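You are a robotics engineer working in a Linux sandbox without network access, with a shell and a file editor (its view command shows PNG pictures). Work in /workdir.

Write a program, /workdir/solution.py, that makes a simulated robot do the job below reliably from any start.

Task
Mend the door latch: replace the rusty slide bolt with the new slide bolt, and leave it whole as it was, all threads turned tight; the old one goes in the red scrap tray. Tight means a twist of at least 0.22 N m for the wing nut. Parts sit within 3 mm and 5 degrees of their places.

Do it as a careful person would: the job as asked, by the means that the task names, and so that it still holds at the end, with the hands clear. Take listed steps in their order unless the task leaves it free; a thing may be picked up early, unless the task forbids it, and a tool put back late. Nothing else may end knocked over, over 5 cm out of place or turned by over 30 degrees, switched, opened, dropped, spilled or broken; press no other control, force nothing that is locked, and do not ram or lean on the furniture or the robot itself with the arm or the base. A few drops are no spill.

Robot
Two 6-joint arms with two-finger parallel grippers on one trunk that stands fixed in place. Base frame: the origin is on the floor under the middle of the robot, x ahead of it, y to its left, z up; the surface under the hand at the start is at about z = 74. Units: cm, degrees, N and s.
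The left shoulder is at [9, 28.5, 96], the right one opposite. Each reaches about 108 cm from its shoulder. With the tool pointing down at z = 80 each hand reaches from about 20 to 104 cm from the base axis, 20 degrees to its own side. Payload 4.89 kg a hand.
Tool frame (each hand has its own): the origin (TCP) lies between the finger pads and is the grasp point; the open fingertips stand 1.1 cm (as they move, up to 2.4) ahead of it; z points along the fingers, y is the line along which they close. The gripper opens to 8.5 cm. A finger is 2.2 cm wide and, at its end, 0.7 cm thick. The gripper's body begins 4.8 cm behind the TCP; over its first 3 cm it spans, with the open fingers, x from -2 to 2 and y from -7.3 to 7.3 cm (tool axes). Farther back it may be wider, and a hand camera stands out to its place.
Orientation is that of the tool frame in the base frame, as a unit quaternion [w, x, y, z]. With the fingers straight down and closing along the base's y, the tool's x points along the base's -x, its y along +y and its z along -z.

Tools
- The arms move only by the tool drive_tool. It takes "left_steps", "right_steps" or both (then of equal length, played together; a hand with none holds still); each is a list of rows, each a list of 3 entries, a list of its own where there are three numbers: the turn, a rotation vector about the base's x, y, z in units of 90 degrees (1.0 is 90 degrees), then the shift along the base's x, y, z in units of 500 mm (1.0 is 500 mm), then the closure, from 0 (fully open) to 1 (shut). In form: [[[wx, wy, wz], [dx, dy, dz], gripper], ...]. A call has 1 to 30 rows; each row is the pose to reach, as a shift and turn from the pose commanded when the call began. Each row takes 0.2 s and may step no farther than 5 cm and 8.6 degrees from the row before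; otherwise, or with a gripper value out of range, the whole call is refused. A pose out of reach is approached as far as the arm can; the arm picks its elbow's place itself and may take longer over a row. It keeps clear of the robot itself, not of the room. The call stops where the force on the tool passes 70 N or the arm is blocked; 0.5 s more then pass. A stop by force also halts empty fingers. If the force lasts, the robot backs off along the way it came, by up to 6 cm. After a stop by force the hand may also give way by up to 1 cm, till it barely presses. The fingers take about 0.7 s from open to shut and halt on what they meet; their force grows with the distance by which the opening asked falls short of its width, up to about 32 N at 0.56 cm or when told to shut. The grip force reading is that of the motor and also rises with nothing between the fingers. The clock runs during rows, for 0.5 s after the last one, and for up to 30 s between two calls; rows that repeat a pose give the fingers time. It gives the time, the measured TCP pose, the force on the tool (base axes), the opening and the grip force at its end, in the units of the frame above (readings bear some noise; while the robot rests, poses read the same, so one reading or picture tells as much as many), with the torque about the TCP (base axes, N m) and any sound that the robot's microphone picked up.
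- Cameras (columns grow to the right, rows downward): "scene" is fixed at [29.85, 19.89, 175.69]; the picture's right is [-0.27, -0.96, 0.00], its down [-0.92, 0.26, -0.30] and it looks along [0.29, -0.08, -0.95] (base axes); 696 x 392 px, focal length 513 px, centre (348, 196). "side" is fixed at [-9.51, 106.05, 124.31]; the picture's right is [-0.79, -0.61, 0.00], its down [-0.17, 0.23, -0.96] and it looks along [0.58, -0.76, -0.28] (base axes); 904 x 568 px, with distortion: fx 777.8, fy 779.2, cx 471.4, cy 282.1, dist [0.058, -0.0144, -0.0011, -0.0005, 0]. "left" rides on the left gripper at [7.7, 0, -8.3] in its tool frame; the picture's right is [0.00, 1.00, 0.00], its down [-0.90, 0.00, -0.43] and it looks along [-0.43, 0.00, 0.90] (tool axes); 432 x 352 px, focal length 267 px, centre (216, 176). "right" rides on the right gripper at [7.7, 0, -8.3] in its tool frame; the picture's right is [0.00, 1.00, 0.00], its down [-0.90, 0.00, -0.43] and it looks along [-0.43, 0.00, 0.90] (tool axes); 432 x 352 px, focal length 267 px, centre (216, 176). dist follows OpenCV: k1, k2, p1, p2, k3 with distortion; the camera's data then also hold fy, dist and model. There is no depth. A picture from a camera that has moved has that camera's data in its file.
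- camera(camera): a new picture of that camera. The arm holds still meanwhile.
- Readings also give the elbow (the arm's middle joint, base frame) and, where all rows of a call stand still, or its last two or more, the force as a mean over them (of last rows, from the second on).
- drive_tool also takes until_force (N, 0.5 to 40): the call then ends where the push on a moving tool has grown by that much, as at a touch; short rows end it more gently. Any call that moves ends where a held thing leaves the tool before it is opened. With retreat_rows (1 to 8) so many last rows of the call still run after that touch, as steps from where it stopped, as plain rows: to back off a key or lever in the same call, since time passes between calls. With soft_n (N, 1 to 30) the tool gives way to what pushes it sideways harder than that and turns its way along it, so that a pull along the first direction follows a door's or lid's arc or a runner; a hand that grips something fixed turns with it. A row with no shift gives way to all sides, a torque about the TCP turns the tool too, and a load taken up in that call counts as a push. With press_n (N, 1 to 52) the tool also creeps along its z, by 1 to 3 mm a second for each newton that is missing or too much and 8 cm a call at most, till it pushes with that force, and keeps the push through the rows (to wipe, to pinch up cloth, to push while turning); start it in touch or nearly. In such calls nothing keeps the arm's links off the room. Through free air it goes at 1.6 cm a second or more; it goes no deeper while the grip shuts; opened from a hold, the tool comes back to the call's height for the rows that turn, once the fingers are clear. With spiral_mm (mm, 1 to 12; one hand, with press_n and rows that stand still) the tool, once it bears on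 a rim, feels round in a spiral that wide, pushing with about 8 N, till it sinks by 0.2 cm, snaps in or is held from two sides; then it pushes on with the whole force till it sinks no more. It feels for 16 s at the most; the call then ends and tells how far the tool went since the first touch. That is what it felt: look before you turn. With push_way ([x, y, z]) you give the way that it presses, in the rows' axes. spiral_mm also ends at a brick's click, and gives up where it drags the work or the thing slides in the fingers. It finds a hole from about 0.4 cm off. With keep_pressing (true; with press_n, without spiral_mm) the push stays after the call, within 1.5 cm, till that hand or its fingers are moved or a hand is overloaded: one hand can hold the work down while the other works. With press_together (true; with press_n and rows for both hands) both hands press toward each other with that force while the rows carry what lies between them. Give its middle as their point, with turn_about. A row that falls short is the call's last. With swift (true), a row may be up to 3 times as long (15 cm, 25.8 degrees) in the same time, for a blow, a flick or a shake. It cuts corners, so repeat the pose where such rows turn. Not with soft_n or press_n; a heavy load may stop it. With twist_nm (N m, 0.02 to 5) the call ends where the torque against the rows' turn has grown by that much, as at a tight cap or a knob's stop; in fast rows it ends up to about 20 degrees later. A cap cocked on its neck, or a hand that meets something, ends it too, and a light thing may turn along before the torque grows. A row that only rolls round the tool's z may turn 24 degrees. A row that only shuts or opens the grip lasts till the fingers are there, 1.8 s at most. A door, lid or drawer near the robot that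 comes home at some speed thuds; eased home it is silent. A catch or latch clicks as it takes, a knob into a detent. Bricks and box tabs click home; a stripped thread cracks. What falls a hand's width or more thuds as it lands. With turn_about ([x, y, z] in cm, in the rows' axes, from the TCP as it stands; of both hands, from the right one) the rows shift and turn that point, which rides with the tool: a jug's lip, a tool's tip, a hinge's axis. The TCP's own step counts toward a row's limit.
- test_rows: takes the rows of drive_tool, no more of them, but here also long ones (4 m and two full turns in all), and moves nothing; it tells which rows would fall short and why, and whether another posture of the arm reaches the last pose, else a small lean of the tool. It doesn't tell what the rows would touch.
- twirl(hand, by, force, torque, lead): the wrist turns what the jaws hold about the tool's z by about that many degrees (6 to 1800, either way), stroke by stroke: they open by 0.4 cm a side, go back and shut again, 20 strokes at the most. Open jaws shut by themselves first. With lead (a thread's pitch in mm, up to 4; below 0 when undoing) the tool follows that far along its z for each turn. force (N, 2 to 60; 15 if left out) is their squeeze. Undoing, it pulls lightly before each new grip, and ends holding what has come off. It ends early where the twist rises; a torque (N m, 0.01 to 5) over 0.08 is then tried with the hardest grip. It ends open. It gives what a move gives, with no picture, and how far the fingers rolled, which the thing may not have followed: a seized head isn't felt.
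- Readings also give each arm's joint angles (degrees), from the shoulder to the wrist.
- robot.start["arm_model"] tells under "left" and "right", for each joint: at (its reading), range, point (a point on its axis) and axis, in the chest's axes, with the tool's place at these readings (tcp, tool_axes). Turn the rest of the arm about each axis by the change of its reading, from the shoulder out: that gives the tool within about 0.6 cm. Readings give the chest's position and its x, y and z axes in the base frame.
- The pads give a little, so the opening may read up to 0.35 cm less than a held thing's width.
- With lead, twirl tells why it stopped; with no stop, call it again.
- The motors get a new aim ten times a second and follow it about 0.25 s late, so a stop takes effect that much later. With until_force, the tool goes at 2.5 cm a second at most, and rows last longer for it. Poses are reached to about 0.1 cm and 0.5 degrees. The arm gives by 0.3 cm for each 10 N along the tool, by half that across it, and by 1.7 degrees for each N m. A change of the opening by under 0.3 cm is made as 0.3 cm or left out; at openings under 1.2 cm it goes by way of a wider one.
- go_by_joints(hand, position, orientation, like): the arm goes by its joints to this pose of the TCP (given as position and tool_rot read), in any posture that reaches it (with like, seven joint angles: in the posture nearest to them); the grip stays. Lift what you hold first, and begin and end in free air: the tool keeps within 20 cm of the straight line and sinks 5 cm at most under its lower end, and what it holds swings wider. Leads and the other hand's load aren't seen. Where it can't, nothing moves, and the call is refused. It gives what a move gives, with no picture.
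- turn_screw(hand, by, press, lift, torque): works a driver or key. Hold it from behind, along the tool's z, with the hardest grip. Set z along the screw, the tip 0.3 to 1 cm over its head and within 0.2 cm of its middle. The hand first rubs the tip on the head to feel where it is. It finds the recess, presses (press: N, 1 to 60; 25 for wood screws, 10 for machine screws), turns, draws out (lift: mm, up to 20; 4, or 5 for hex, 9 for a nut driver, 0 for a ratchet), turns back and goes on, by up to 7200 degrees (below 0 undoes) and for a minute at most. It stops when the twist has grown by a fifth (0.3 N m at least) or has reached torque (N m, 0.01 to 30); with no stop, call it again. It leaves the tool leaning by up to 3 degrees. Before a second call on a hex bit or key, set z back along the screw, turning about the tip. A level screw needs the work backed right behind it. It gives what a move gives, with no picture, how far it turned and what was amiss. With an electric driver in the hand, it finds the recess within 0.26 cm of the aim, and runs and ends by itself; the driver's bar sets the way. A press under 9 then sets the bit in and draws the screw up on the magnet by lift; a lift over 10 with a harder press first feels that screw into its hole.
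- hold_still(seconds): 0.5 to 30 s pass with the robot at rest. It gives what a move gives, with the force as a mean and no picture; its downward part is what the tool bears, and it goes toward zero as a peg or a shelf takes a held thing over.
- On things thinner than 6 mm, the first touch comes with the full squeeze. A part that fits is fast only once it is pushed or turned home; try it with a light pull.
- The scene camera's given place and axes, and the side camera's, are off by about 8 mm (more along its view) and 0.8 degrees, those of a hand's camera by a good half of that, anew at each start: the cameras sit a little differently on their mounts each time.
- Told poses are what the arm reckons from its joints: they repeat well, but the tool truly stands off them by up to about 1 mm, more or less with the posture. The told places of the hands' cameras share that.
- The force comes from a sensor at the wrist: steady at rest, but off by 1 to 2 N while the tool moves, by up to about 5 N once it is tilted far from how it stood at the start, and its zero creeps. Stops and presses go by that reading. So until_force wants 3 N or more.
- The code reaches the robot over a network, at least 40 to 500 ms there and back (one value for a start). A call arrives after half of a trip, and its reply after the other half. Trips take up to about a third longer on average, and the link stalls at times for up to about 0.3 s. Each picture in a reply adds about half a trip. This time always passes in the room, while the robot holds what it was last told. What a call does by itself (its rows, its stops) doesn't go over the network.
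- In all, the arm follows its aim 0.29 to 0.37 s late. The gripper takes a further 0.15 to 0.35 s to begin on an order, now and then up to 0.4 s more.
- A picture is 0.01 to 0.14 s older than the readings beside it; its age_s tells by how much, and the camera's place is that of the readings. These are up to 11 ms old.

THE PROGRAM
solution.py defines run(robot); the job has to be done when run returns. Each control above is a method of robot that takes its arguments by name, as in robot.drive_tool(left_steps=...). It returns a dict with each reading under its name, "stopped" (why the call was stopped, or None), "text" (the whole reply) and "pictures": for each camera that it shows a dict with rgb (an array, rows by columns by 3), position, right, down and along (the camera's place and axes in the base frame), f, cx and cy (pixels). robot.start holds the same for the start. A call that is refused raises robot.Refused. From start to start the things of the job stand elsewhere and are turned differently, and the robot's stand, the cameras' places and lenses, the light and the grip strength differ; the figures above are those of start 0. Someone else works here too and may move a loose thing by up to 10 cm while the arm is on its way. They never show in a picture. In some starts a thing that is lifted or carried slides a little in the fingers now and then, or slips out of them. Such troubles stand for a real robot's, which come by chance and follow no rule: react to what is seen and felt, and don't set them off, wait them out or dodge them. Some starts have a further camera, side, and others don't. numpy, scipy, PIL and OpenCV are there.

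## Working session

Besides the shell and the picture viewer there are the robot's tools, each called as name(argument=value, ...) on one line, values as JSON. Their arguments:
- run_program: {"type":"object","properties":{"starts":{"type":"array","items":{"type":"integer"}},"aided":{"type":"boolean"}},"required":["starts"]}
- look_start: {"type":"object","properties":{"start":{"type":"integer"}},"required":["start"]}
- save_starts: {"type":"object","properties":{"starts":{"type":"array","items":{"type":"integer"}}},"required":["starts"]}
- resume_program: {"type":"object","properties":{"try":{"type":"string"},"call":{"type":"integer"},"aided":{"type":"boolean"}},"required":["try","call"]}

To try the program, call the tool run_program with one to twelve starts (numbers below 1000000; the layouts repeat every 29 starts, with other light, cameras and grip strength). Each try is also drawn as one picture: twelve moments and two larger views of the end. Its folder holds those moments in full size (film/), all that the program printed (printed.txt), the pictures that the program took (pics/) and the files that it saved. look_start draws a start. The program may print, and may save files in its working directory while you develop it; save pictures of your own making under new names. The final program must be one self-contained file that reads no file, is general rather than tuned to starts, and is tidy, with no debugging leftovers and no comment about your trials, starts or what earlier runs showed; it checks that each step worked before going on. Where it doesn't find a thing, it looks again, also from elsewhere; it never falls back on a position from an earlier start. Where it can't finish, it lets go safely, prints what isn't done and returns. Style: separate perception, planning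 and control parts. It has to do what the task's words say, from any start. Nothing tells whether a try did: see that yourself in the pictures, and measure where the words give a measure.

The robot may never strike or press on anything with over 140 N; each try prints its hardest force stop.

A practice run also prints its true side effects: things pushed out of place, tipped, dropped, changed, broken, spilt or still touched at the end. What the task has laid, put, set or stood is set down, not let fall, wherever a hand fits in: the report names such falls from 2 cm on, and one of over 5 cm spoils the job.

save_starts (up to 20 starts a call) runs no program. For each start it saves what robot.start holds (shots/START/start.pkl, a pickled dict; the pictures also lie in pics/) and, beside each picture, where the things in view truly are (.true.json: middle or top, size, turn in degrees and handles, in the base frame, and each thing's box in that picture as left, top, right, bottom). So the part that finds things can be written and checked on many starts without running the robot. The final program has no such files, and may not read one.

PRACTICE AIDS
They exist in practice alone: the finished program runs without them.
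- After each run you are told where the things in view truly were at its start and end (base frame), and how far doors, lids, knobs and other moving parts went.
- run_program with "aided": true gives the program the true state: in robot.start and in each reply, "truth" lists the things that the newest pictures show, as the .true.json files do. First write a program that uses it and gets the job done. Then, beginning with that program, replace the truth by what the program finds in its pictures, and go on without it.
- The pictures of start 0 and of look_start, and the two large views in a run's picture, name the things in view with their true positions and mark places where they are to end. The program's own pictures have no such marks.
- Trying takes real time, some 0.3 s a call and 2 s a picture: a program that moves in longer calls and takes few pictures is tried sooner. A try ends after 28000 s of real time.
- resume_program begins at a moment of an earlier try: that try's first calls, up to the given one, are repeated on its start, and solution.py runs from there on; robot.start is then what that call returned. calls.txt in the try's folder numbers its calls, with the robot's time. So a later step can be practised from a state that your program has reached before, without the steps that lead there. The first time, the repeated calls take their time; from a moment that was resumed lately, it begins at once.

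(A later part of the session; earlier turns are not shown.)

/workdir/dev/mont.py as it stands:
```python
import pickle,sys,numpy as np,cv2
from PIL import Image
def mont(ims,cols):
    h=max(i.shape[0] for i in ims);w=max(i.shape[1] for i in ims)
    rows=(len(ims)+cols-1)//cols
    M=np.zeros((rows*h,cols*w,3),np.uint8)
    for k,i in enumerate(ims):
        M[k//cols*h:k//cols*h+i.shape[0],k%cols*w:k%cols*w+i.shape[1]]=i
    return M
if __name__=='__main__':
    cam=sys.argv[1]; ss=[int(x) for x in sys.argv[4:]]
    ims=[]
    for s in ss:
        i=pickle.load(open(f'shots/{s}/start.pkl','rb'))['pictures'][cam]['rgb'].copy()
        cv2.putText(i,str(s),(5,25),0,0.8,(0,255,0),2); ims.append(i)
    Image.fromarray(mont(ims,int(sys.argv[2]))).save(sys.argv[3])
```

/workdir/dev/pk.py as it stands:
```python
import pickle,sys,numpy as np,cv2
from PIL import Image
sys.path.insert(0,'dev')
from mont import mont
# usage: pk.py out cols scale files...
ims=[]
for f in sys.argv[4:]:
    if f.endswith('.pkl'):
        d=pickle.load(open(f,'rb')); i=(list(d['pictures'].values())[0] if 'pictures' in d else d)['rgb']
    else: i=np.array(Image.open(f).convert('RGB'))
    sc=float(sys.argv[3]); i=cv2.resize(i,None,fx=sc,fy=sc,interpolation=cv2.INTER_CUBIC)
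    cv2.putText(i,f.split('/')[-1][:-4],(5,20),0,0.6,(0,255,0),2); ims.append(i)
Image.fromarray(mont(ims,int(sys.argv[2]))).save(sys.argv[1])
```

View /workdir/v/a.png

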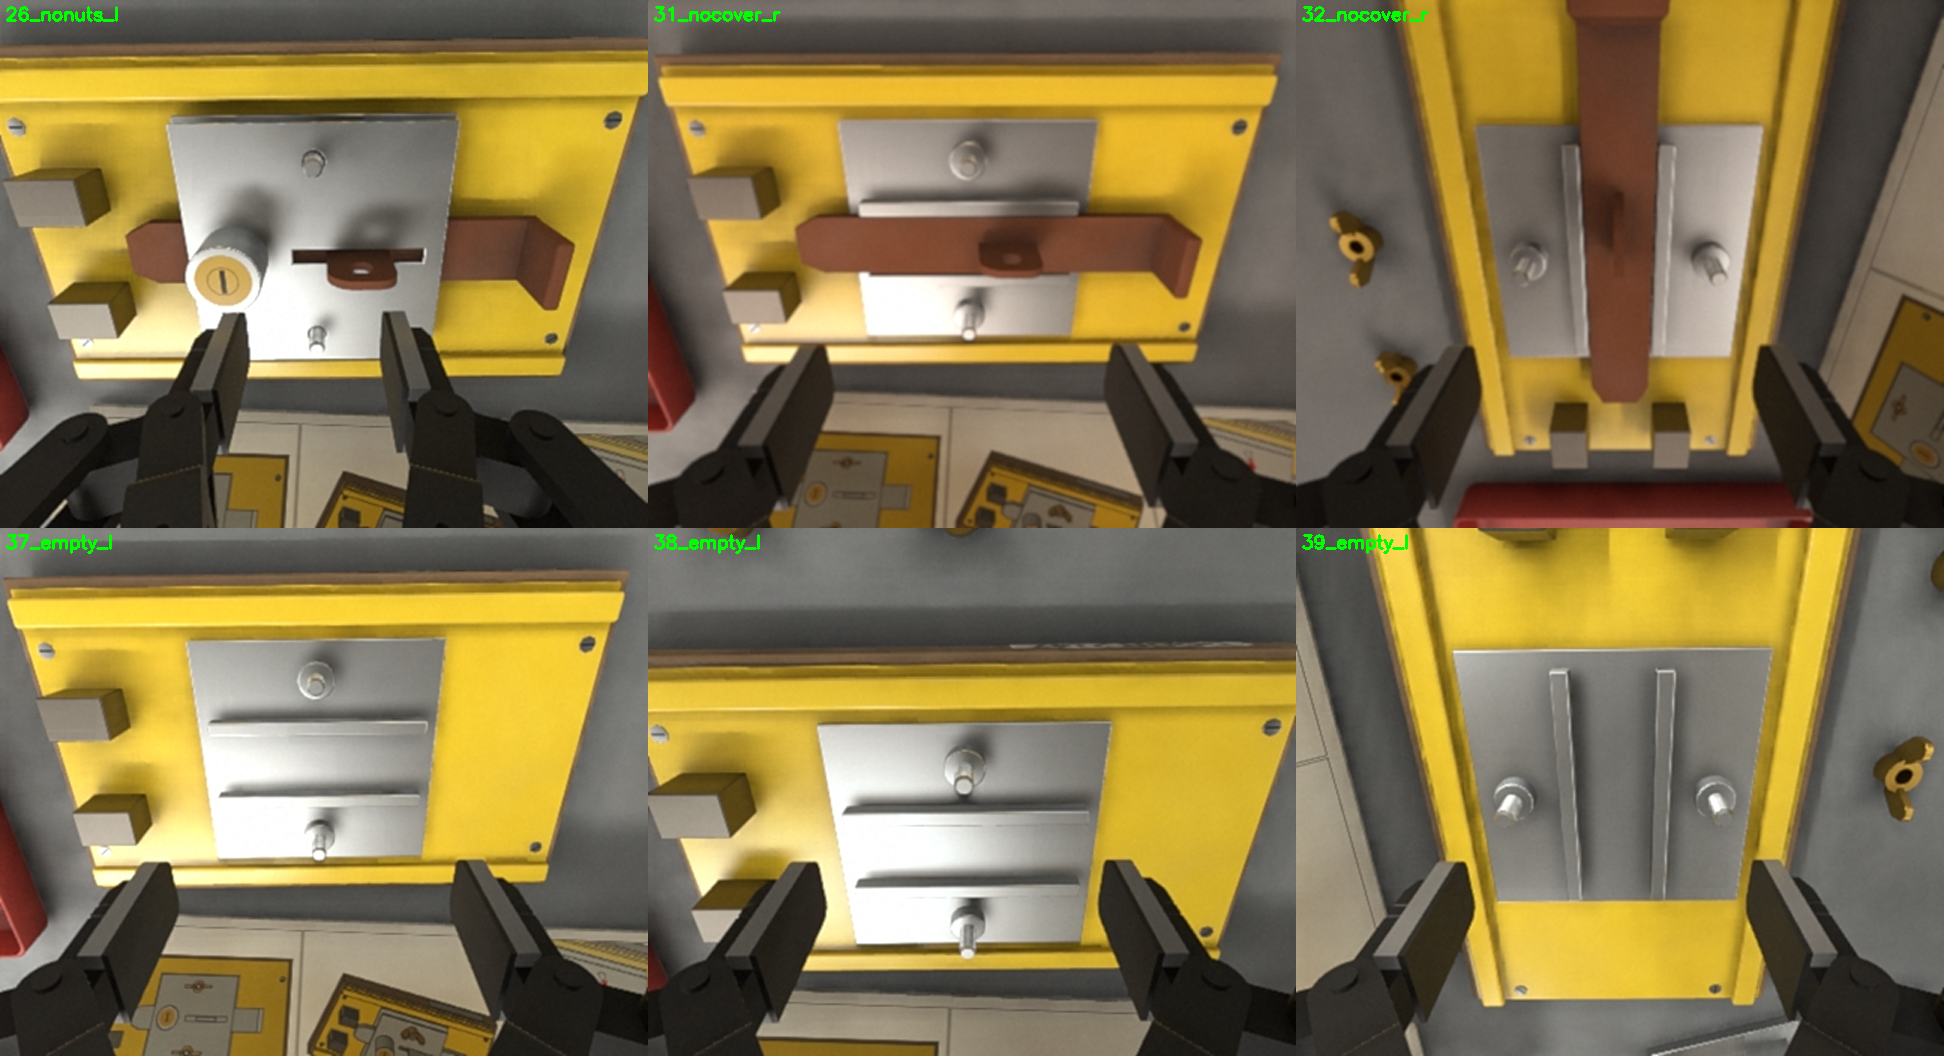

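```bash
cd /workdir; for s in 10 14 16 19 21 31 44; do echo "=== $s"; grep -v -E '^(undo|do[0-9]|tight|cal|high|still)' runs/010_start$s/printed.txt | sed -e 's/stopped in row \([0-9]*\).*changed.*/TOUCH/' -e 's/, \[[0-9.]*, [0-9.]*\])/)/g' -e 's/ M \[[^]]*\]//' -e 's/, /,/g' -e 's/  */ /g' -e 's/e \[0. 0. 0.\]//' | cut -c1-170 | sed -n '2p;4,6p;10,200p'; done > /tmp/o.txt; wc /tmp/o.txt; awk '/=== 10/,/=== 16/' /tmp/o.txt
```

```text
  378  3507 28464 /tmp/o.txt
=== 10
[([65.1,-5.0,78.8],90.0,0),([73.9,-5.0,78.8],-90.0,0)]
[([65.1,-4.9,79.7],-88.0,0),([73.9,-5.0,78.8],-90.0,0)] [([69.5,-4.2,78.6],-90.0,0)]
[([55.5,-5.0,76.8],-88.0,0),([73.9,-5.0,78.8],-90.0,0)]
nutdown t 170.2 p [55.5 -5. 76.73]  rot [89.84 -0. -0.16] F [0.0,-0.2,1.1] w 1.67 gf 35.3 TOUCH
[([55.5,-5.0,75.1],-88.0,0),([73.9,-5.0,79.8],92.0,0)] [([69.5,-4.2,78.6],-90.0,0)]
[([55.5,-5.0,75.1],-88.0,0),([55.5,-14.1,76.9],92.0,0)]
nutdown t 288.0 p [ 55.58 -14.05 76.66]  rot [90.16 -0. 0.16] F [0.2,0.3,0.8] w 1.67 gf 35.9 TOUCH
[([55.5,-5.0,75.1],-88.0,0),([55.6,-14.1,75.1],92.0,0)]
covergrip t 303.1 p [69.41 -8.72 80.32] e [-0.09 -0.02 0.02] rot [ 0.23 0.11 -0.11] F [-0.5,-1.0,1.2] w 3.21 gf 36.0 
coverup t 307.3 p [69.43 -8.68 84.8 ] e [-0.07 0.02 0. ] rot [ 0.23 0.23 -0.23] F [0.6,0.0,-4.3] w 3.16 gf 35.4 
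[([69.5,-4.9,82.8],-90.0,1)] [([69.5,-4.2,78.6],-90.0,0)]
[([59.7,-4.8,77.9],-93.0,27)]
coverdown t 314.8 p [59.72 -1.57 79.7 ]  rot [0.23 0.11 0. ] F [0.3,-0.4,1.2] w 0.0 gf 26.1 TOUCH
[([59.3,-4.7,77.8],-93.0,26)]
[([69.5,-4.2,78.6],-90.0,0)]
oldgrip t 332.5 p [69.47 -3. 81.01] e [-0.03 0. 0.01] rot [-90.16 0.16 -0. ] F [0.1,-0.6,0.6] w 0.41 gf 32.6 stops so far: 1,the hardest at 70 N
oldup t 336.1 p [69.47 -3.01 85.01] e [-0.03 -0.01 0.01] rot [-90.16 0.16 -0. ] F [0.3,0.7,-4.2] w 0.41 gf 33.1 stops so far: 1,the hardest at 70 N
[([69.4,-4.3,82.1],-90.0,0)]
[([70.5,-32.5,82.1],0.0,0)]
olddown t 344.2 p [ 69.32 -32.54 79.34]  rot [-0.46 0.34 -0.23] F [0.3,0.0,-2.6] w 0.41 gf 32.5 TOUCH
[([70.6,-32.5,76.4],0.0,0)]
{'name': 'new slide bolt','centre': [72.9,17.5,76.0],'size': [19.5,3.2,4.0],'yaw': -8.0,'tilt': 0,'foot_top_z': [74.0,78.0]} {'name': 'new slide bolt','centre': [72.9,17.
newgrip t 386.9 p [71.71 17.62 78.39] e [-0. -0.05 -0.01] rot [-8.15 -0.23 0.02] F [0.3,1.1,0.0] w 0.41 gf 32.7 stops so far: 1,the hardest at 70 N
newup t 390.2 p [71.68 17.6 84.98] e [-0.03 -0.07 -0.02] rot [-8.26 -0.11 0.01] F [0.7,0.9,-3.8] w 0.41 gf 32.9 stops so far: 1,the hardest at 70 N
[([72.9,17.4,82.6],-8.0,0)]
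[([69.4,-4.2,82.6],-90.0,0)]
[([69.4,-4.3,80.1],-90.0,0)]
newdown t 400.6 p [69.5 -3.05 80.97]  rot [-90. -0.16 0. ] F [1.2,1.3,-2.7] w 0.41 gf 32.7 TOUCH
[([69.5,-4.3,78.6],-90.0,0)]
[([69.5,-4.3,78.6],-90.0,0)]
{'name': 'latch cover','centre': [59.3,-4.7,77.8],'size': [12.0,12.0,2.7],'yaw': -93.0,'tilt': 26,'foot_top_z': [74.0,81.7]}
covergrip t 425.3 p [59.07 -8.34 79.52] e [-0.05 0.01 0.14] rot [-2.75 0.12 0.23] F [-1.1,-0.7,5.2] w 3.21 gf 35.6 stops so far: 2,the hardest at 70 N
[([69.3,-4.9,83.0],-87.0,25)]
covermid t 432.7 p [69.46 -8.7 84.29]  rot [-0.34 -0.11 0.11] F [0.5,-0.2,-4.1] w 3.16 gf 35.2 TOUCH
[([69.3,-4.9,82.5],-87.0,23)]
coverdown t 435.2 p [69.48 -8.72 84.11]  rot [-0.23 0.11 -0. ] F [0.4,-0.1,-4.0] w 3.16 gf 36.2 TOUCH
[([69.3,-4.9,82.3],-87.0,21)]
[([69.2,-5.4,79.6],-92.0,11)] [([69.4,-4.3,78.6],-90.0,0)]
{'name': 'wing nut','centre': [52.6,-5.1,75.1],'size': [4.2,1.7,2.2],'yaw': -88.0,'tilt': 0,'foot_top_z': [74.0,76.2]}
nutgrip t 451.5 p [52.62 -5.08 76.68] e [ 0.02 0.02 -0.02] rot [91.94 0.16 0. ] F [0.7,0.6,0.3] w 1.67 gf 36.1 stops so far: 2,the hardest at 70 N
[([65.1,-5.0,81.0],-89.0,0),([55.6,-14.1,75.1],92.0,0)]
nuttouch t 461.5 p [65.1 -4.94 81.15]  rot [90.49 0.08 0.24] F [0.2,0.8,0.7] w 1.67 gf 35.1 TOUCH
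[([65.1,-5.0,79.5],-89.0,0),([55.6,-14.1,75.1],92.0,0)]
start t 465.8 p [65.1 -5.02 81.1 ] e [ 0. -0.08 -0.25] rot [-90.81 0.08 0.24] F [4.0,-1.2,-5.9] w 1.67 gf 36.0 stops so far: 2,the hardest at 70 N
[([65.1,-5.0,79.0],-156.0,0),([55.6,-14.1,75.1],92.0,0)] [([69.4,-4.3,78.6],-90.0,0)]
{'name': 'wing nut','centre': [55.6,-14.1,75.1],'size': [4.2,1.7,2.2],'yaw': 92.0,'tilt': 0,'foot_top_z': [74.0,76.2]}
nutgrip t 566.1 p [ 55.57 -14.19 76.7 ] e [-0.03 -0.09 0. ] rot [93.89 0.16 0.17] F [0.5,0.2,0.4] w 1.67 gf 35.8 stops so far: 2,the hardest at 70 N
[([65.1,-5.0,79.0],-156.0,0),([73.8,-4.9,81.0],90.0,0)]
nuttouch t 576.5 p [73.92 -5.11 81.19]  rot [92.27 0.16 0.17] F [1.0,-0.7,0.5] w 1.67 gf 36.1 TOUCH
[([65.1,-5.0,79.0],-156.0,0),([73.9,-5.0,79.5],90.0,0)]
start t 581.0 p [73.89 -4.88 81.13] e [-0.03 0.23 -0.26] rot [-90.16 0.49 0.16] F [3.7,6.8,-7.0] w 1.67 gf 35.2 stops so far: 2,the hardest at 70 N
[([65.1,-5.0,79.0],-156.0,0),([73.9,-5.0,78.8],47.0,0)] [([69.4,-4.3,78.6],-90.0,0)]
real 1234.750342130661
=== 14
[([60.1,-5.0,78.8],90.0,0),([68.9,-5.0,78.8],-90.0,0)]
[([60.1,-5.0,79.7],94.0,0),([68.9,-5.0,78.8],-90.0,0)] [([64.5,-4.2,78.6],-90.0,0)]
[([50.5,-5.0,76.8],94.0,0),([68.9,-5.0,78.8],-90.0,0)]
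nutdown t 142.0 p [50.48 -4.95 76.69]  rot [90. 0.08 -0.24] F [0.3,0.1,0.8] w 1.68 gf 45.1 TOUCH
[([50.5,-4.9,75.1],94.0,0),([68.9,-5.0,79.8],91.0,0)] [([64.5,-4.2,78.6],-90.0,0)]
[([50.5,-4.9,75.1],94.0,0),([50.5,-14.0,76.9],91.0,0)]
nutdown t 248.5 p [ 50.54 -14.06 76.64]  rot [90.08 -0. 0.16] F [0.8,-0.2,0.7] w 1.68 gf 44.8 TOUCH
[([50.5,-4.9,75.1],94.0,0),([50.5,-14.0,75.1],91.0,0)]
covergrip t 259.9 p [64.48 -8.73 80.31] e [-0.02 -0.03 0.01] rot [ 0.11 0.23 -0.23] F [-0.3,-0.9,0.9] w 3.18 gf 45.0 
coverup t 263.2 p [64.5 -8.7 84.85] e [0. 0. 0.05] rot [0.11 0. 0. ] F [0.2,-0.1,-4.7] w 3.18 gf 44.9 
[([64.5,-4.8,83.3],-90.0,0)] [([64.5,-4.2,78.6],-90.0,0)]
[([45.5,9.1,83.3],-90.0,0)]
coverdown t 270.1 p [45.47 5.28 76.9 ]  rot [0.11 0. 0. ] F [0.4,0.3,-2.4] w 3.18 gf 44.6 TOUCH
[([45.5,9.4,75.3],-90.0,0)]
[([64.5,-4.2,78.6],-90.0,0)]
oldgrip t 283.2 p [64.51 -2.95 81. ] e [0.01 0.05 0. ] rot [-90.32 -0. -0.16] F [-0.1,0.2,0.7] w 0.38 gf 41.1 
oldup t 285.9 p [64.52 -2.99 85.01] e [0.02 0.01 0.01] rot [-90.32 -0. -0.16] F [0.2,-0.2,-3.5] w 0.38 gf 41.9 
[([64.5,-4.3,82.6],-90.0,0)]
[([65.6,-32.4,82.6],0.0,0)]
olddown t 292.7 p [ 64.34 -32.5 78.79]  rot [-0.46 0. 0. ] F [0.3,-0.7,-1.9] w 0.38 gf 41.8 TOUCH
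[([65.7,-32.5,76.4],0.0,0)]
{'name': 'new slide bolt','centre': [66.8,34.0,76.0],'size': [19.5,3.2,4.0],'yaw': -119.0,'tilt': 0,'foot_top_z': [74.0,78.0]} {'name': 'new slide bolt','centre': [66.8,3
newgrip t 327.5 p [67.38 35.02 78.35] e [-0. -0.03 -0.05] rot [61.18 0.2 0.12] F [-0.6,0.0,0.4] w 0.38 gf 42.1 
newup t 330.0 p [67.35 35. 84.96] e [-0.03 -0.05 -0.04] rot [61.18 0.35 0.08] F [-0.2,0.3,-3.8] w 0.38 gf 41.4 
[([66.8,34.0,82.6],-119.0,0)]
[([66.0,19.0,77.0],-108.0,6)]
[([66.0,19.0,77.0],-108.0,6)]
newdown t 338.6 p [64.46 -2.99 80.52] e [-0.04 0.01 0.02] rot [77.66 0.02 0.16] F [-0.4,0.0,0.9] w 0.0 gf 36.2 
[([66.0,19.0,77.0],-108.0,6)]
[([66.0,19.0,77.0],-108.0,6)]
{'name': 'latch cover','centre': [45.5,9.4,75.3],'size': [12.0,12.0,2.7],'yaw': -90.0,'tilt': 0,'foot_top_z': [74.0,76.7]}
covergrip t 359.1 p [45.51 5.73 76.88] e [ 0.01 0.03 -0.02] rot [0.46 0.23 0. ] F [0.5,0.4,0.7] w 3.18 gf 45.0 
[([64.5,-4.8,83.2],-90.0,0)]
covermid t 367.4 p [64.52 -8.65 82.27] e [ 0.02 0.05 -0.03] rot [ 0.46 -0. 0.11] F [0.1,0.1,-3.5] w 3.18 gf 44.7 
[([64.5,-4.8,80.7],-90.0,0)]
coverdown t 369.2 p [64.53 -8.67 81.91]  rot [0.46 0.11 0.12] F [0.9,-0.1,-1.8] w 3.18 gf 45.0 TOUCH
[([64.5,-4.8,80.4],-90.0,0)]
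[([64.5,-4.9,78.8],-90.0,0)] [([66.0,19.0,77.0],-108.0,6)]
{'name': 'wing nut','centre': [50.5,-4.9,75.1],'size': [4.2,1.7,2.2],'yaw': 94.0,'tilt': 0,'foot_top_z': [74.0,76.2]}
nutgrip t 382.1 p [50.44 -4.86 76.69] e [-0.06 0.04 -0.01] rot [93.89 0.24 0.09] F [0.3,-0.3,0.7] w 1.68 gf 45.2 
[([60.1,-5.0,81.0],91.0,0),([50.5,-14.0,75.1],91.0,0)]
nuttouch t 389.5 p [60.11 -4.97 81.16]  rot [90. 0.16 0. ] F [0.5,-0.6,1.9] w 1.68 gf 44.8 TOUCH
[([60.1,-5.0,79.5],91.0,0),([50.5,-14.0,75.1],91.0,0)]
start t 393.1 p [60.14 -5.09 81.07] e [ 0.03 -0.12 -0.29] rot [-90.16 0. 0.16] F [3.2,-3.0,-5.6] w 1.68 gf 45.3 
[([60.1,-5.0,78.8],42.0,0),([50.5,-14.0,75.1],91.0,0)] [([66.0,19.0,77.0],-108.0,6)]
{'name': 'wing nut','centre': [50.5,-14.0,75.1],'size': [4.2,1.7,2.2],'yaw': 91.0,'tilt': 0,'foot_top_z': [74.0,76.2]}
nutgrip t 491.3 p [ 50.53 -14.02 76.66] e [ 0.03 -0.02 -0.04] rot [94.3 -0.31 -0.34] F [0.4,-0.7,0.8] w 1.68 gf 45.4 
[([60.1,-5.0,78.8],42.0,0),([68.9,-5.0,81.0],90.0,0)]
nuttouch t 499.2 p [68.89 -5. 81.13]  rot [93.32 -0.15 -0.33] F [0.4,-0.5,1.3] w 1.68 gf 44.2 TOUCH
[([60.1,-5.0,78.8],42.0,0),([68.9,-5.0,79.5],90.0,0)]
start t 502.7 p [68.93 -5.08 81.07] e [ 0.04 -0.08 -0.26] rot [-89.92 -0.16 -0.32] F [-1.0,-2.5,-5.0] w 1.68 gf 44.8 
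[([60.1,-5.0,78.8],42.0,0),([68.9,-5.0,78.8],46.0,0)] [([66.0,19.0,77.0],-108.0,6)]
real 1101.6546721458435
=== 16
```

```bash
cd /workdir; awk '/=== 16/,/=== XX/' /tmp/o.txt | grep -v -E '^(nutdown|covergrip|coverup|oldgrip|oldup|newup|nutgrip|\{)' | cut -c1-140
```

```text
=== 16
[([75.1,0.0,78.8],89.0,0),([83.9,0.0,78.8],-90.0,0)]
[([75.1,0.0,79.7],-111.0,1),([83.9,0.0,78.8],-90.0,0)] [([79.5,0.8,78.6],-90.0,0)]
[([65.4,-0.1,76.6],-112.0,1),([83.9,0.0,78.8],-90.0,0)]
[([65.4,-0.1,75.1],-112.0,0),([83.9,0.0,79.7],67.0,0)] [([79.5,0.8,78.6],-90.0,0)]
[([65.4,-0.1,75.1],-112.0,0),([65.4,-9.2,76.7],67.0,1)]
[([65.4,-0.1,75.1],-112.0,0),([65.4,-9.2,75.1],67.0,0)]
[([79.5,0.0,83.2],-90.0,0)] [([79.5,0.8,78.6],-90.0,0)]
[([57.5,12.0,83.3],-90.0,0)]
coverdown t 328.5 p [57.54 8.32 76.84]  rot [-0.12 -0.23 0.23] F [0.2,-0.3,-2.8] w 3.19 gf 24.0 TOUCH
[([57.5,12.4,75.3],-90.0,0)]
[([79.5,0.8,78.6],-90.0,0)]
[([79.5,0.8,82.6],-90.0,0)]
[([80.5,-27.6,82.6],-1.0,0)]
olddown t 358.8 p [ 79.31 -27.45 78.73]  rot [-0.11 -0.23 -0.23] F [-0.7,0.5,1.3] w 0.4 gf 20.9 TOUCH
[([80.6,-27.5,76.4],0.0,0)]
newgrip t 397.2 p [69.76 26.94 78.36] e [-0.02 -0.06 -0.04] rot [-86.19 0.01 -0.16] F [-0.2,-0.3,1.0] w 0.0 gf 19.7 
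[([75.9,28.6,76.0],102.0,0)]
[([75.9,28.6,76.0],102.0,0)]
[([75.9,28.6,76.0],102.0,0)]
newdown t 410.9 p [79.52 1.94 80.45] e [ 0.02 -0.06 -0.05] rot [90. 0.08 -0.08] F [-0.5,-0.3,0.8] w 0.0 gf 19.0 
[([75.9,28.6,76.0],102.0,0)]
[([75.9,28.6,76.0],102.0,0)]
[([79.5,-0.1,83.2],-90.0,0)]
covermid t 434.1 p [79.49 -3.74 82.26] e [-0.01 -0.04 -0.04] rot [-0.11 0. 0. ] F [-0.4,-0.2,-3.8] w 3.19 gf 23.9 
[([79.5,0.0,80.8],-90.0,0)]
coverdown t 438.4 p [79.51 -3.78 80.28]  rot [-0.11 0. 0. ] F [-0.9,0.3,-1.9] w 3.19 gf 23.1 TOUCH
[([79.5,-0.1,78.8],-90.0,0)]
[([79.4,5.9,79.0],-90.0,14)] [([75.9,28.6,76.0],102.0,0)]
[([75.0,0.0,80.9],-90.0,1),([65.4,-9.2,75.1],67.0,0)]
nuttouch t 458.4 p [75.1 0.05 82.15]  rot [90. -0.32 0. ] F [0.1,-0.2,1.3] w 1.67 gf 23.7 TOUCH
[([75.0,0.0,80.5],-90.0,1),([65.4,-9.2,75.1],67.0,0)]
start t 462.1 p [75.07 0.05 82.34] e [-0.03 0. -0.01] rot [-90.16 -0.08 0.08] F [-0.1,-0.2,0.1] w 1.67 gf 23.6 
[([76.5,1.6,77.4],-52.0,90),([65.4,-9.2,75.1],67.0,0)] [([75.9,28.6,76.0],102.0,0)]
[([76.5,1.6,77.4],-52.0,90),([83.8,0.0,81.0],90.0,0)]
nuttouch t 525.4 p [83.96 -0.09 81.15]  rot [90. -0.16 -0.32] F [0.7,-0.3,1.4] w 1.67 gf 24.0 TOUCH
[([76.5,1.6,77.4],-52.0,90),([83.9,0.0,79.5],90.0,0)]
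start t 529.2 p [83.99 0.24 81.08] e [ 0.03 0.33 -0.27] rot [-90.16 0.24 0.08] F [4.0,4.2,-4.3] w 1.67 gf 23.6 
[([76.5,1.6,77.4],-52.0,90),([83.9,0.0,78.8],88.0,0)] [([75.9,28.6,76.0],102.0,0)]
real 1042.2444293498993
=== 19
[([70.1,5.0,78.8],90.0,0),([78.9,5.0,78.8],-90.0,0)]
[([70.1,5.0,79.7],96.0,0),([78.9,5.0,78.8],-90.0,0)] [([74.5,5.8,78.6],-90.0,0)]
[([60.5,5.1,76.9],95.0,0),([78.9,5.0,78.8],-90.0,0)]
[([60.5,5.1,75.1],95.0,0),([78.9,5.0,79.7],94.0,0)] [([74.5,5.8,78.6],-90.0,0)]
[([60.5,5.1,75.1],95.0,0),([60.4,-3.9,76.9],94.0,0)]
[([60.5,5.1,75.1],95.0,0),([60.4,-3.9,75.1],94.0,0)]
[([74.5,5.2,83.2],-90.0,0)] [([74.5,5.8,78.6],-90.0,0)]
[([55.5,19.2,83.2],-90.0,0)]
coverdown t 268.9 p [55.53 15.31 76.89]  rot [-0.11 -0. -0.23] F [-0.5,0.5,-2.7] w 3.2 gf 31.1 TOUCH
[([55.5,19.6,75.3],-90.0,0)]
[([74.5,5.8,78.6],-90.0,0)]
[([74.6,5.8,82.5],-90.0,0)]
[([75.6,-22.5,82.6],0.0,0)]
olddown t 298.3 p [ 74.36 -22.48 78.84]  rot [-0.11 0.11 -0.11] F [0.0,0.1,-2.1] w 0.4 gf 28.2 TOUCH
[([75.6,-22.6,76.4],0.0,0)]
newgrip t 332.4 p [89.85 36.07 78.38] e [ 0.06 -0.02 -0.02] rot [-41.11 -0.04 -0.11] F [-0.5,0.3,1.0] w 0.4 gf 28.0 
[([90.7,35.3,82.6],-41.0,0)]
[([74.5,5.8,82.6],-90.0,0)]
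[([74.5,5.8,80.1],-90.0,0)]
newdown t 343.2 p [74.57 7. 80.96]  rot [-89.84 0.08 -0.08] F [-0.1,0.3,-2.8] w 0.4 gf 27.9 TOUCH
[([74.5,5.8,78.6],-90.0,0)]
[([74.5,5.8,78.6],-90.0,0)]
[([74.5,5.1,83.1],-90.0,0)]
covermid t 363.9 p [74.46 1.25 82.34] e [-0.04 -0.05 0.04] rot [-0.11 0. 0. ] F [-0.5,0.3,-4.8] w 3.2 gf 31.3 
[([74.5,5.1,80.7],-90.0,0)]
coverdown t 366.1 p [74.49 1.25 81.59]  rot [-0.23 -0. -0.11] F [-0.7,-0.1,-4.6] w 3.2 gf 30.8 TOUCH
[([74.5,5.1,80.0],-90.0,0)]
[([74.5,5.1,78.8],-90.0,0)] [([74.5,5.8,78.6],-90.0,0)]
[([70.1,5.0,80.9],91.0,0),([60.4,-3.9,75.1],94.0,0)]
nuttouch t 384.7 p [70.12 5.06 81.24]  rot [90.32 -0.24 -0.08] F [0.4,0.8,1.0] w 1.68 gf 30.7 TOUCH
[([70.1,5.0,79.5],91.0,0),([60.4,-3.9,75.1],94.0,0)]
start t 388.3 p [70.12 4.83 81.17] e [ 0. -0.23 -0.27] rot [-90.4 -0.32 -0.16] F [3.7,-6.8,-7.0] w 1.68 gf 31.2 
[([70.1,5.0,78.8],53.0,0),([60.4,-3.9,75.1],94.0,0)] [([74.5,5.8,78.6],-90.0,0)]
[([70.1,5.0,78.8],53.0,0),([79.0,5.0,81.0],90.0,1)]
nuttouch t 493.1 p [78.94 5.05 81.59]  rot [90.97 -0.32 -0.65] F [-1.2,0.3,-1.3] w 1.68 gf 30.6 TOUCH
[([70.1,5.0,78.8],53.0,0),([79.0,5.0,80.0],90.0,0)]
start t 496.6 p [79.02 5.05 81.77] e [ 0.08 0. -0.02] rot [-89.84 -0.08 -0.57] F [-0.4,1.1,-0.5] w 1.68 gf 30.8 
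[([70.1,5.0,78.8],53.0,0),([79.8,6.3,78.5],-28.0,90)] [([74.5,5.8,78.6],-90.0,0)]
real 970.9955208301544
=== 21
[([60.1,10.0,78.8],90.0,0),([68.9,10.0,78.8],-90.0,0)]
[([60.1,10.0,79.7],90.0,0),([68.9,10.0,78.8],-90.0,0)] [([64.5,10.8,78.6],-90.0,0)]
[([50.5,10.0,76.9],90.0,0),([68.9,10.0,78.8],-90.0,0)]
[([50.5,9.9,75.1],90.0,0),([68.9,10.0,79.7],92.0,0)] [([64.5,10.8,78.6],-90.0,0)]
[([50.5,9.9,75.1],90.0,0),([50.5,1.0,76.9],92.0,0)]
[([50.5,9.9,75.1],90.0,0),([50.4,1.0,75.1],92.0,0)]
[([64.5,10.0,83.2],-90.0,0)] [([64.5,10.8,78.6],-90.0,0)]
[([36.5,10.1,82.8],-90.0,1)]
coverdown t 276.8 p [36.58 6.31 77.42]  rot [ 0.34 0.11 -0.11] F [-0.4,0.0,-3.5] w 3.16 gf 32.1 TOUCH
[([36.5,10.3,75.3],-90.0,0)]
[([64.5,10.8,78.6],-90.0,0)]
[([64.5,10.7,82.5],-90.0,0)]
[([65.5,-17.4,82.0],0.0,0)]
olddown t 306.8 p [ 64.26 -17.49 79.43]  rot [-0.23 -0.11 -0.11] F [-0.1,0.2,-2.2] w 0.41 gf 29.0 TOUCH
[([65.6,-17.5,76.4],0.0,0)]
newgrip t 341.5 p [35.82 26.21 78.35] e [-0.08 -0.08 -0.05] rot [-24.01 -0.11 0.02] F [0.0,-0.3,0.1] w 0.41 gf 29.1 
[([36.9,25.8,82.6],-24.0,0)]
[([64.5,10.8,82.6],-90.0,0)]
[([64.5,10.8,80.1],-90.0,0)]
newdown t 352.9 p [64.51 11.92 80.97]  rot [-90.16 0. 0.16] F [-0.1,-0.3,-2.7] w 0.41 gf 29.5 TOUCH
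[([64.5,10.7,78.6],-90.0,0)]
[([64.5,10.7,78.6],-90.0,0)]
[([49.9,8.1,76.9],-80.0,14)]
covermid t 380.1 p [64.53 6.3 82.36] e [0.03 0. 0.06] rot [0.23 0.23 0. ] F [-0.1,-0.4,-0.1] w 0.0 gf 24.2 
[([49.9,8.1,76.9],-80.0,14)]
coverdown t 384.8 p [64.5 6.29 79.81] e [ 0. -0.01 0.01] rot [0.23 0.11 0. ] F [-0.1,-0.6,0.2] w 0.0 gf 24.2 
[([49.9,8.1,76.9],-80.0,14)]
[([49.9,8.1,76.9],-80.0,14)] [([64.5,10.8,78.6],-90.0,0)]
[([50.4,8.5,75.3],78.0,23),([50.3,1.0,74.8],72.0,90)]
nuttouch t 407.0 p [60.09 9.97 81.41]  rot [90.16 0.32 0.32] F [0.3,-0.3,0.5] w 0.0 gf 25.6 TOUCH
[([50.4,8.5,75.3],78.0,23),([50.3,1.0,74.8],72.0,90)]
start t 410.6 p [60.09 10.01 81.61] e [0. 0.04 0. ] rot [-90.16 0.32 0.32] F [0.2,-0.5,-0.2] w 0.0 gf 25.8 
[([50.4,8.5,75.3],78.0,23),([50.3,1.0,74.8],72.0,90)] [([64.5,10.8,78.6],-90.0,0)]
[([53.1,7.6,75.2],43.0,11),([68.5,9.9,79.8],89.0,100)]
nuttouch t 468.3 p [68.91 10.03 82.69]  rot [90. 0.32 0.16] F [-0.3,-0.4,0.3] w 1.12 gf 31.5 TOUCH
[([53.1,7.6,75.2],43.0,11),([68.5,9.9,79.8],89.0,98)]
start t 471.9 p [68.86 10.05 82.85] e [-0.05 0.02 -0.04] rot [-89.68 0.16 0. ] F [-0.2,-0.1,-0.2] w 1.12 gf 31.4 
[([53.1,7.6,75.2],43.0,11),([75.0,8.4,75.1],-113.0,0)] [([64.5,10.8,78.6],-90.0,0)]
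real 1110.8900125026703
=== 31
[([65.1,10.0,78.8],90.0,0),([73.9,10.0,78.8],-90.0,0)]
[([65.1,9.9,79.8],-70.0,0),([73.9,10.0,78.8],-90.0,0)] [([69.5,10.8,78.6],-90.0,0)]
[([55.5,9.9,76.7],-70.0,0),([73.9,10.0,78.8],-90.0,0)]
[([55.5,9.9,75.1],-70.0,0),([73.9,10.0,79.8],101.0,0)] [([69.5,10.8,78.6],-90.0,0)]
[([55.5,9.9,75.1],-70.0,0),([55.5,0.9,76.6],101.0,0)]
[([55.5,9.9,75.1],-70.0,0),([55.5,0.9,75.1],101.0,0)]
[([69.5,10.0,83.2],-90.0,0)] [([69.5,10.8,78.6],-90.0,0)]
[([41.5,0.0,83.2],-90.0,0)]
coverdown t 322.3 p [41.55 -3.71 76.93]  rot [ 0.11 0.23 -0.11] F [-0.8,0.0,-2.8] w 3.2 gf 29.8 TOUCH
[([41.5,0.4,75.3],-90.0,0)]
[([69.5,10.8,78.6],-90.0,0)]
[([69.6,10.7,82.6],-90.0,0)]
[([70.6,-17.6,82.6],0.0,0)]
olddown t 352.1 p [ 69.29 -17.52 78.83]  rot [-0.11 0.11 -0.34] F [0.6,-1.0,-1.5] w 0.4 gf 26.6 TOUCH
[([70.6,-17.5,76.4],0.0,0)]
newgrip t 387.0 p [42.98 22.28 78.4 ] e [-0.06 -0.02 0. ] rot [-87.73 0.08 -0.08] F [-1.0,0.5,-0.1] w 0.4 gf 26.7 
[([42.9,23.5,82.6],92.0,0)]
[([69.4,10.6,82.7],-90.0,0)]
[([69.4,10.6,80.2],-90.0,0)]
newdown t 400.0 p [69.46 11.97 80.98]  rot [90. 0.16 0. ] F [-0.4,-0.1,-1.8] w 0.4 gf 26.6 TOUCH
[([69.5,10.6,78.6],-90.0,0)]
[([69.5,10.6,78.6],-90.0,0)]
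[([69.5,10.0,83.2],-90.0,0)]
covermid t 423.3 p [69.52 6.31 82.29] e [ 0.02 0.01 -0.01] rot [ 0.23 -0. 0.11] F [-0.7,0.1,-4.4] w 3.2 gf 29.9 
[([69.6,10.0,80.8],-90.0,0)]
coverdown t 427.3 p [69.51 6.29 80.33]  rot [0.23 0.11 0. ] F [-0.6,0.6,-3.2] w 3.2 gf 30.0 TOUCH
[([69.6,10.0,78.8],-90.0,0)]
[([69.5,11.9,80.0],-90.0,13)] [([69.5,10.9,78.6],-90.0,0)]
[([65.1,10.0,81.0],-90.0,0),([55.5,0.9,75.1],101.0,0)]
nuttouch t 446.4 p [65.05 10.05 81.96]  rot [89.84 0.08 -0.08] F [-1.1,0.3,0.0] w 1.68 gf 30.2 TOUCH
[([65.1,10.0,80.4],-90.0,0),([55.5,0.9,75.1],101.0,0)]
start t 450.1 p [65.06 10.04 82.16] e [ 0.01 -0.01 0. ] rot [-90.16 -0. -0.32] F [-0.6,0.2,-1.2] w 1.68 gf 29.8 
[([67.0,12.5,80.0],104.0,11),([55.5,0.9,75.1],101.0,0)] [([69.6,12.1,78.6],-90.0,0)]
[([67.0,12.5,80.0],104.0,11),([73.9,10.0,81.0],90.0,0)]
nuttouch t 513.3 p [73.89 10.01 82.19]  rot [90. -0.16 -0.32] F [-1.3,0.4,-0.4] w 1.68 gf 30.0 TOUCH
[([67.0,12.5,80.0],104.0,11),([73.9,10.0,80.6],90.0,0)]
start t 516.9 p [74.01 10. 82.39] e [ 0.12 -0.01 0. ] rot [-90.08 -0.08 -0.57] F [-0.9,0.4,-0.6] w 1.68 gf 30.1 
[([66.2,11.1,80.4],96.0,0),([75.4,8.4,77.7],-107.0,0)] [([69.4,11.3,78.6],-90.0,0)]
real 1129.440059185028
=== 44
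[([70.1,-10.0,78.8],90.0,0),([78.9,-10.0,78.8],-90.0,0)]
[([70.1,-10.0,79.8],91.0,0),([78.9,-10.0,78.8],-90.0,0)] [([74.5,-9.2,78.6],-90.0,0)]
[([60.5,-10.0,76.8],91.0,1),([78.9,-10.0,78.8],-90.0,0)]
[([60.5,-10.0,75.1],91.0,0),([78.9,-10.0,79.7],87.0,0)] [([74.5,-9.2,78.6],-90.0,0)]
[([60.5,-10.0,75.1],91.0,0),([60.4,-19.0,76.8],87.0,0)]
[([60.5,-10.0,75.1],91.0,0),([60.5,-19.0,75.1],87.0,0)]
[([74.5,-9.9,83.2],-90.0,0)] [([74.5,-9.2,78.6],-90.0,0)]
[([46.5,-9.9,83.2],-90.0,0)]
coverdown t 273.8 p [ 46.47 -13.77 76.91]  rot [0.46 0.11 0. ] F [-0.6,0.4,-3.6] w 3.19 gf 25.9 TOUCH
[([46.5,-9.6,75.3],-90.0,0)]
[([74.5,-9.2,78.6],-90.0,0)]
[([74.4,-9.3,82.5],-90.0,0)]
[([75.7,-37.4,82.3],0.0,0)]
olddown t 296.7 p [ 74.29 -37.45 79.11]  rot [-0.11 -0.11 0. ] F [-1.6,0.5,0.4] w 0.4 gf 22.9 TOUCH
[([75.6,-37.4,76.4],0.0,0)]
newgrip t 332.0 p [45.81 9.93 78.35] e [-0.07 -0.04 -0.05] rot [-39.88 -0.11 0.04] F [0.3,-0.1,0.4] w 0.4 gf 23.0 
[([46.7,9.2,82.6],-40.0,0)]
[([74.5,-9.2,82.6],-90.0,0)]
[([74.5,-9.2,80.2],-90.0,0)]
newdown t 343.1 p [74.51 -8.02 80.95]  rot [-90.16 -0.08 0.08] F [0.2,-0.5,-2.0] w 0.4 gf 22.8 TOUCH
[([74.5,-9.3,78.6],-90.0,0)]
[([74.5,-9.3,78.6],-90.0,0)]
[([74.4,-9.9,83.2],-90.0,0)]
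covermid t 371.4 p [ 74.56 -13.67 82.24] e [ 0.06 0.03 -0.06] rot [-0.11 -0.46 0. ] F [0.1,0.0,-4.1] w 3.19 gf 25.6 
[([74.5,-9.9,80.7],-90.0,0)]
coverdown t 375.5 p [ 74.54 -13.72 80.31]  rot [-0.11 -0.34 0. ] F [0.1,-0.3,-2.4] w 3.19 gf 25.7 TOUCH
[([74.5,-9.9,78.8],-90.0,0)]
[([74.5,-8.1,80.0],-91.0,13)] [([74.5,-9.1,78.6],-90.0,0)]
[([70.0,-10.0,80.9],90.0,2),([60.5,-19.0,75.1],87.0,0)]
nuttouch t 394.0 p [ 70.05 -10. 82.1 ]  rot [90.16 -0.24 0.24] F [0.3,-0.3,0.6] w 1.73 gf 25.3 TOUCH
[([70.0,-10.0,80.4],90.0,1),([60.5,-19.0,75.1],87.0,0)]
start t 397.5 p [ 70.06 -10.02 82.33] e [ 0.01 -0.02 0.03] rot [-90.08 -0.24 0.08] F [-1.0,-0.1,-0.8] w 1.67 gf 25.9 
[([73.6,-11.7,80.0],-2.0,17),([60.5,-19.0,75.1],87.0,0)] [([74.6,-9.1,78.6],-90.0,0)]
[([73.2,-11.9,78.8],-6.0,0),([78.8,-10.1,80.9],90.0,0)]
nuttouch t 462.4 p [78.94 -9.97 81.19]  rot [89.84 -0.08 0.08] F [0.1,0.4,0.3] w 1.67 gf 25.9 TOUCH
[([73.2,-11.9,78.8],-6.0,0),([78.9,-10.0,79.5],89.0,0)]
start t 465.9 p [ 78.91 -10.05 81.14] e [-0.03 -0.08 -0.25] rot [-89.92 -0.08 0.08] F [0.1,0.7,-8.0] w 1.67 gf 25.9 
[([73.2,-11.9,78.8],-6.0,0),([78.9,-10.0,78.8],47.0,0)] [([74.6,-9.1,78.6],-90.0,0)]
real 1045.9177403450012
```

```bash
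cd /workdir; cat > dev/tl.py <<'E'
import pickle,sys,glob,numpy as np
d,name=sys.argv[1],sys.argv[2]
last=None
for f in sorted(glob.glob(d+'/*.pkl')):
    r=pickle.load(open(f,'rb'))
    t=[(x['centre'],x['yaw'],x['tilt']) for x in r['truth'] if x['name']==name and 'centre' in x]
    if t and t!=last: print(f.split('/')[-1],r['state']['clock'],r['state']['left_position'],t); last=t
E
for s in 16 44 0 5 31; do echo $s; python dev/tl.py runs/010_start$s 'new slide bolt' | head -5;python dev/tl.py runs/010_start$s 'red scrap tray' | head -3; done; grep -h MOVED runs/010*/printed.txt | cut -c1-330; python - <<'E'
import pickle
r=pickle.load(open('/workdir/runs/010_start0/37_empty_l.pkl','rb'))
print(r['truth']); print({k:v for k,v in r['pictures']['left'].items() if k!='rgb'})
E
grep -n -i -E 'left the tool|thud|sound' runs/010*/calls.txt runs/010*/printed.txt | cut -c1-300 | head; sed -n 1,5p runs/010_start10/calls.txt | cut -c1-300
```

```text
16
01_park_s.pkl 4.4 [41.99, 50.0, 103.96] [([69.7, 28.2, 76.0], 94.0, 0)]
43_newpre_l.pkl 393.8 [69.79, 26.94, 81.01] [([75.9, 28.6, 76.0], 102.0, 0)]
04_high_r.pkl 9.3 [41.97, 50.02, 103.96] [([80.5, -27.5, 75.5], -90.0, 0)]
44
01_park_s.pkl 4.7 [41.99, 49.97, 104.01] [([46.8, 9.2, 76.0], -40.0, 0)]
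44_newgrip_l.pkl 332.0 [45.81, 9.93, 78.35] [([46.7, 9.1, 76.0], -40.0, 0)]
45_newup_l.pkl 334.6 [45.83, 9.93, 85.02] [([46.7, 9.2, 82.6], -40.0, 0)]
46_newcarry_l.pkl 338.4 [74.49, -8.03, 84.92] [([74.5, -9.2, 82.6], -90.0, 0)]
47_newover_l.pkl 339.6 [74.52, -8.02, 82.51] [([74.5, -9.2, 80.2], -90.0, 0)]
04_high_l.pkl 9.3 [74.51, -10.02, 95.96] [([75.5, -37.5, 75.5], -90.0, 0)]
0
01_park_s.pkl 4.6 [42.01, 49.97, 103.99] [([57.8, 30.5, 76.0], -159.0, 0)]
45_newup_l.pkl 347.6 [58.93, 30.96, 84.99] [([57.8, 30.5, 82.6], -159.0, 0)]
46_newcarry_l.pkl 350.5 [69.51, 11.94, 84.94] [([69.5, 10.7, 82.6], -90.0, 0)]
47_newover_l.pkl 351.9 [69.53, 11.98, 82.51] [([69.5, 10.7, 80.2], -90.0, 0)]
48_newdown_l.pkl 354.4 [69.53, 11.99, 81.74] [([69.6, 10.8, 79.4], -90.0, 0)]
04_high_r.pkl 10.3 [42.0, 49.96, 104.0] [([70.5, -17.5, 75.5], -90.0, 0)]
5
01_park_s.pkl 4.9 [42.02, 49.94, 104.01] [([57.1, -6.9, 76.0], -45.0, 0)]
45_newup_l.pkl 363.7 [56.23, -6.05, 84.97] [([57.1, -6.9, 82.6], -45.0, 0)]
46_newcarry_l.pkl 366.7 [74.48, -8.0, 84.95] [([74.5, -9.2, 82.5], -90.0, 0)]
47_newover_l.pkl 368.4 [74.48, -8.03, 82.53] [([74.5, -9.2, 80.1], -90.0, 0)]
48_newdown_l.pkl 372.5 [74.54, -8.05, 81.02] [([74.5, -9.2, 78.6], -90.0, 0)]
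04_high_l.pkl 10.7 [74.45, -10.04, 95.98] [([75.5, -37.5, 75.5], -90.0, 0)]
31
01_park_s.pkl 4.4 [42.01, 49.92, 103.99] [([43.0, 23.5, 76.0], 92.0, 0)]
45_newup_l.pkl 389.6 [42.96, 22.29, 85.0] [([42.9, 23.5, 82.6], 92.0, 0)]
46_newcarry_l.pkl 395.2 [69.4, 11.97, 85.04] [([69.4, 10.6, 82.7], -90.0, 0)]
47_newover_l.pkl 396.4 [69.44, 11.95, 82.54] [([69.4, 10.6, 80.2], -90.0, 0)]
48_newdown_l.pkl 400.0 [69.46, 11.97, 80.98] [([69.5, 10.6, 78.6], -90.0, 0)]
04_high_r.pkl 8.8 [42.02, 50.0, 103.99] [([70.5, -17.5, 75.5], -90.0, 0)]
[{'name': 'new slide bolt', 'centre': [57.8, 30.5, 76.0], 'size': [19.5, 3.2, 4.0], 'yaw': -159.0, 'tilt': 0, 'foot_top_z': [74.0, 78.0]}, {'name': 'latch cover', 'centre': [41.5, 10.3, 75.3], 'size': [12.0, 12.0, 2.7], 'yaw': -90.0, 'tilt': 0, 'foot_top_z': [74.0, 76.7]}, {'name': 'wing nut', 'centre': [55.6, 9.9, 75.1], 'size': [4.2, 1.7, 2.2], 'yaw': 91.0, 'tilt': 0, 'foot_top_z': [74.0, 76.2]}, {'name': 'wing nut', 'centre': [55.5, 1.0, 75.1], 'size': [4.2, 1.7, 2.2], 'yaw': 95.0, 'tilt': 0, 'foot_top_z': [74.0, 76.2]}, {'name': 'rusty slide bolt', 'centre': [70.6, -17.5, 76.4], 'size': [19.5, 3.2, 4.0], 'yaw': 0.0, 'tilt': 0, 'foot_top_z': [74.4, 78.4]}, {'name': 'red scrap tray', 'top': [70.5, -17.5, 74.4], 'size': [13.8, 24.8], 'yaw': -90.0}, {'name': 'leaflet', 'centre': [92.7, 14.8, 87.3], 'size': [42.0, 19.3, 26.5], 'yaw': -93.0, 'tilt': 0, 'foot_top_z': [74.0, 100.5]}, {'name': 'red scrap tray', 'centre': [70.5, -17.5, 75.5], 'size': [15.0, 26.0, 3.0], 'yaw': -90.0, 'tilt': 0, 'foot_top_z': [74.0, 77.0]}]
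{'position': array([61.89, 10.08, 96.43]), 'right': array([0.0032, 1.    , 0.0013]), 'down': array([ 0.9049, -0.0035,  0.4257]), 'along': array([ 4.257e-01, -2.000e-04, -9.049e-01]), 'f': 267.3, 'cx': 216.0, 'cy': 176.0, 'age_s': 0.094}
runs/010_start0/printed.txt:92:do8 t 460.9 p [65.05  9.92 82.  ] e [ 0.   -0.01  0.  ] rot [38.54  0.07  0.15] F [0.9, 0.6, 0.5] M [-0.13, 0.11, 0.01] w 0.0 gf 26.1 stopped in row 15 (left hand): the held thing left the tool; the comma 
runs/010_start0/printed.txt:121:do5 t 550.1 p [73.88  9.95 81.95] e [ 0.01 -0.02  0.  ] rot [38.43  0.11  0.04] F [0.1, -0.1, 1.9] M [-0.03, 0.09, 0.01] w 0.0 gf 26.0 stopped in row 15 (left hand): the held thing left the tool; the comma 
runs/010_start11/printed.txt:87:do3 t 440.4 p [75.06 10.03 81.84] e [-0.02  0.07  0.  ] rot [32.99 -0.03  0.11] F [1.2, 0.9, 1.8] M [-0.12, 0.06, 0.04] w 0.0 gf 24.4 stopped in row 15 (left hand): the held thing left the tool; the comma 
runs/010_start11/printed.txt:117:do6 t 536.8 p [83.94 10.01 81.79] e [ 0.04 -0.08  0.  ] rot [38.9   0.08 -0.22] F [1.1, 0.4, 1.0] M [-0.12, 0.01, 0.04] w 0.0 gf 22.0 stopped in row 15 (left hand): the held thing left the tool; the comma 
runs/010_start16/printed.txt:92:do1 t 474.8 p [75.07 -0.01 82.06] e [-0.03 -0.06  0.  ] rot [-45.9   -0.26  -0.02] F [-0.3, -0.4, 0.8] M [0.05, -0.03, 0.0] w 0.0 gf 16.8 stopped in row 19 (left hand): the held thing left the tool; the comma 
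runs/010_start19/printed.txt:111:do0 t 501.9 p [78.99  5.06 81.81] e [0.05 0.01 0.  ] rot [55.54 -0.09 -0.57] F [-0.6, 0.8, 0.8] M [-0.1, -0.04, 0.0] w 0.0 gf 23.2 stopped in row 14 (left hand): the held thing left the tool; the comma 
runs/010_start21/printed.txt:85:do1 t 422.9 p [60.06 10.   81.43] e [-0.03  0.03  0.  ] rot [43.79  0.17  0.19] F [0.9, -0.2, 0.8] M [0.08, 0.08, -0.02] w 0.0 gf 24.3 stopped in row 15 (left hand): the held thing left the tool; the comma 
runs/010_start31/printed.txt:93:do2 t 467.6 p [65.11 10.06 81.84] e [0.06 0.01 0.  ] rot [32.99 -0.01 -0.36] F [-0.7, 0.0, 1.6] M [-0.09, -0.07, 0.01] w 0.0 gf 21.7 stopped in row 15 (left hand): the held thing left the tool; the comma 
runs/010_start31/printed.txt:126:tight t 544.5 p [74.38 10.03 82.29] e [0. 0. 0.] rot [-115.99   -0.21    0.55] F [-0.2, 0.8, -0.9] M [-0.11, -0.03, 0.01] w 0.0 gf 23.9 stopped in row 5 (left hand): the held thing left the tool; the comman 
runs/010_start44/printed.txt:86:do2 t 416.2 p [ 70.04 -10.02  82.03] e [-0.01 -0.02  0.  ] rot [38.54 -0.08  0.22] F [-1.1, -0.6, 1.0] M [0.03, -0.05, 0.01] w 0.0 gf 19.6 stopped in row 15 (right hand): the held thing left the tool; the comm 
1 3.0 s drive_tool
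2 5.6 s drive_tool
3 6.0 s camera
4 6.7 s camera
5 7.3 s camera
```

```bash
cd /workdir; python dev/pk.py v/a.png 4 1.1 runs/010_start10/{28_coverup_r,29_covercarry_r,50_coverfind_r}.pkl runs/010_start14/45_newup_l.pkl runs/010_start0/{47_newover_l,52_coverover_l,58_nutover_l,16_nutup_l,42_newlow_l,43_newpre_l,56_nutfind_l,12_overnut_l}.pkl
```

```text
(no output)
```

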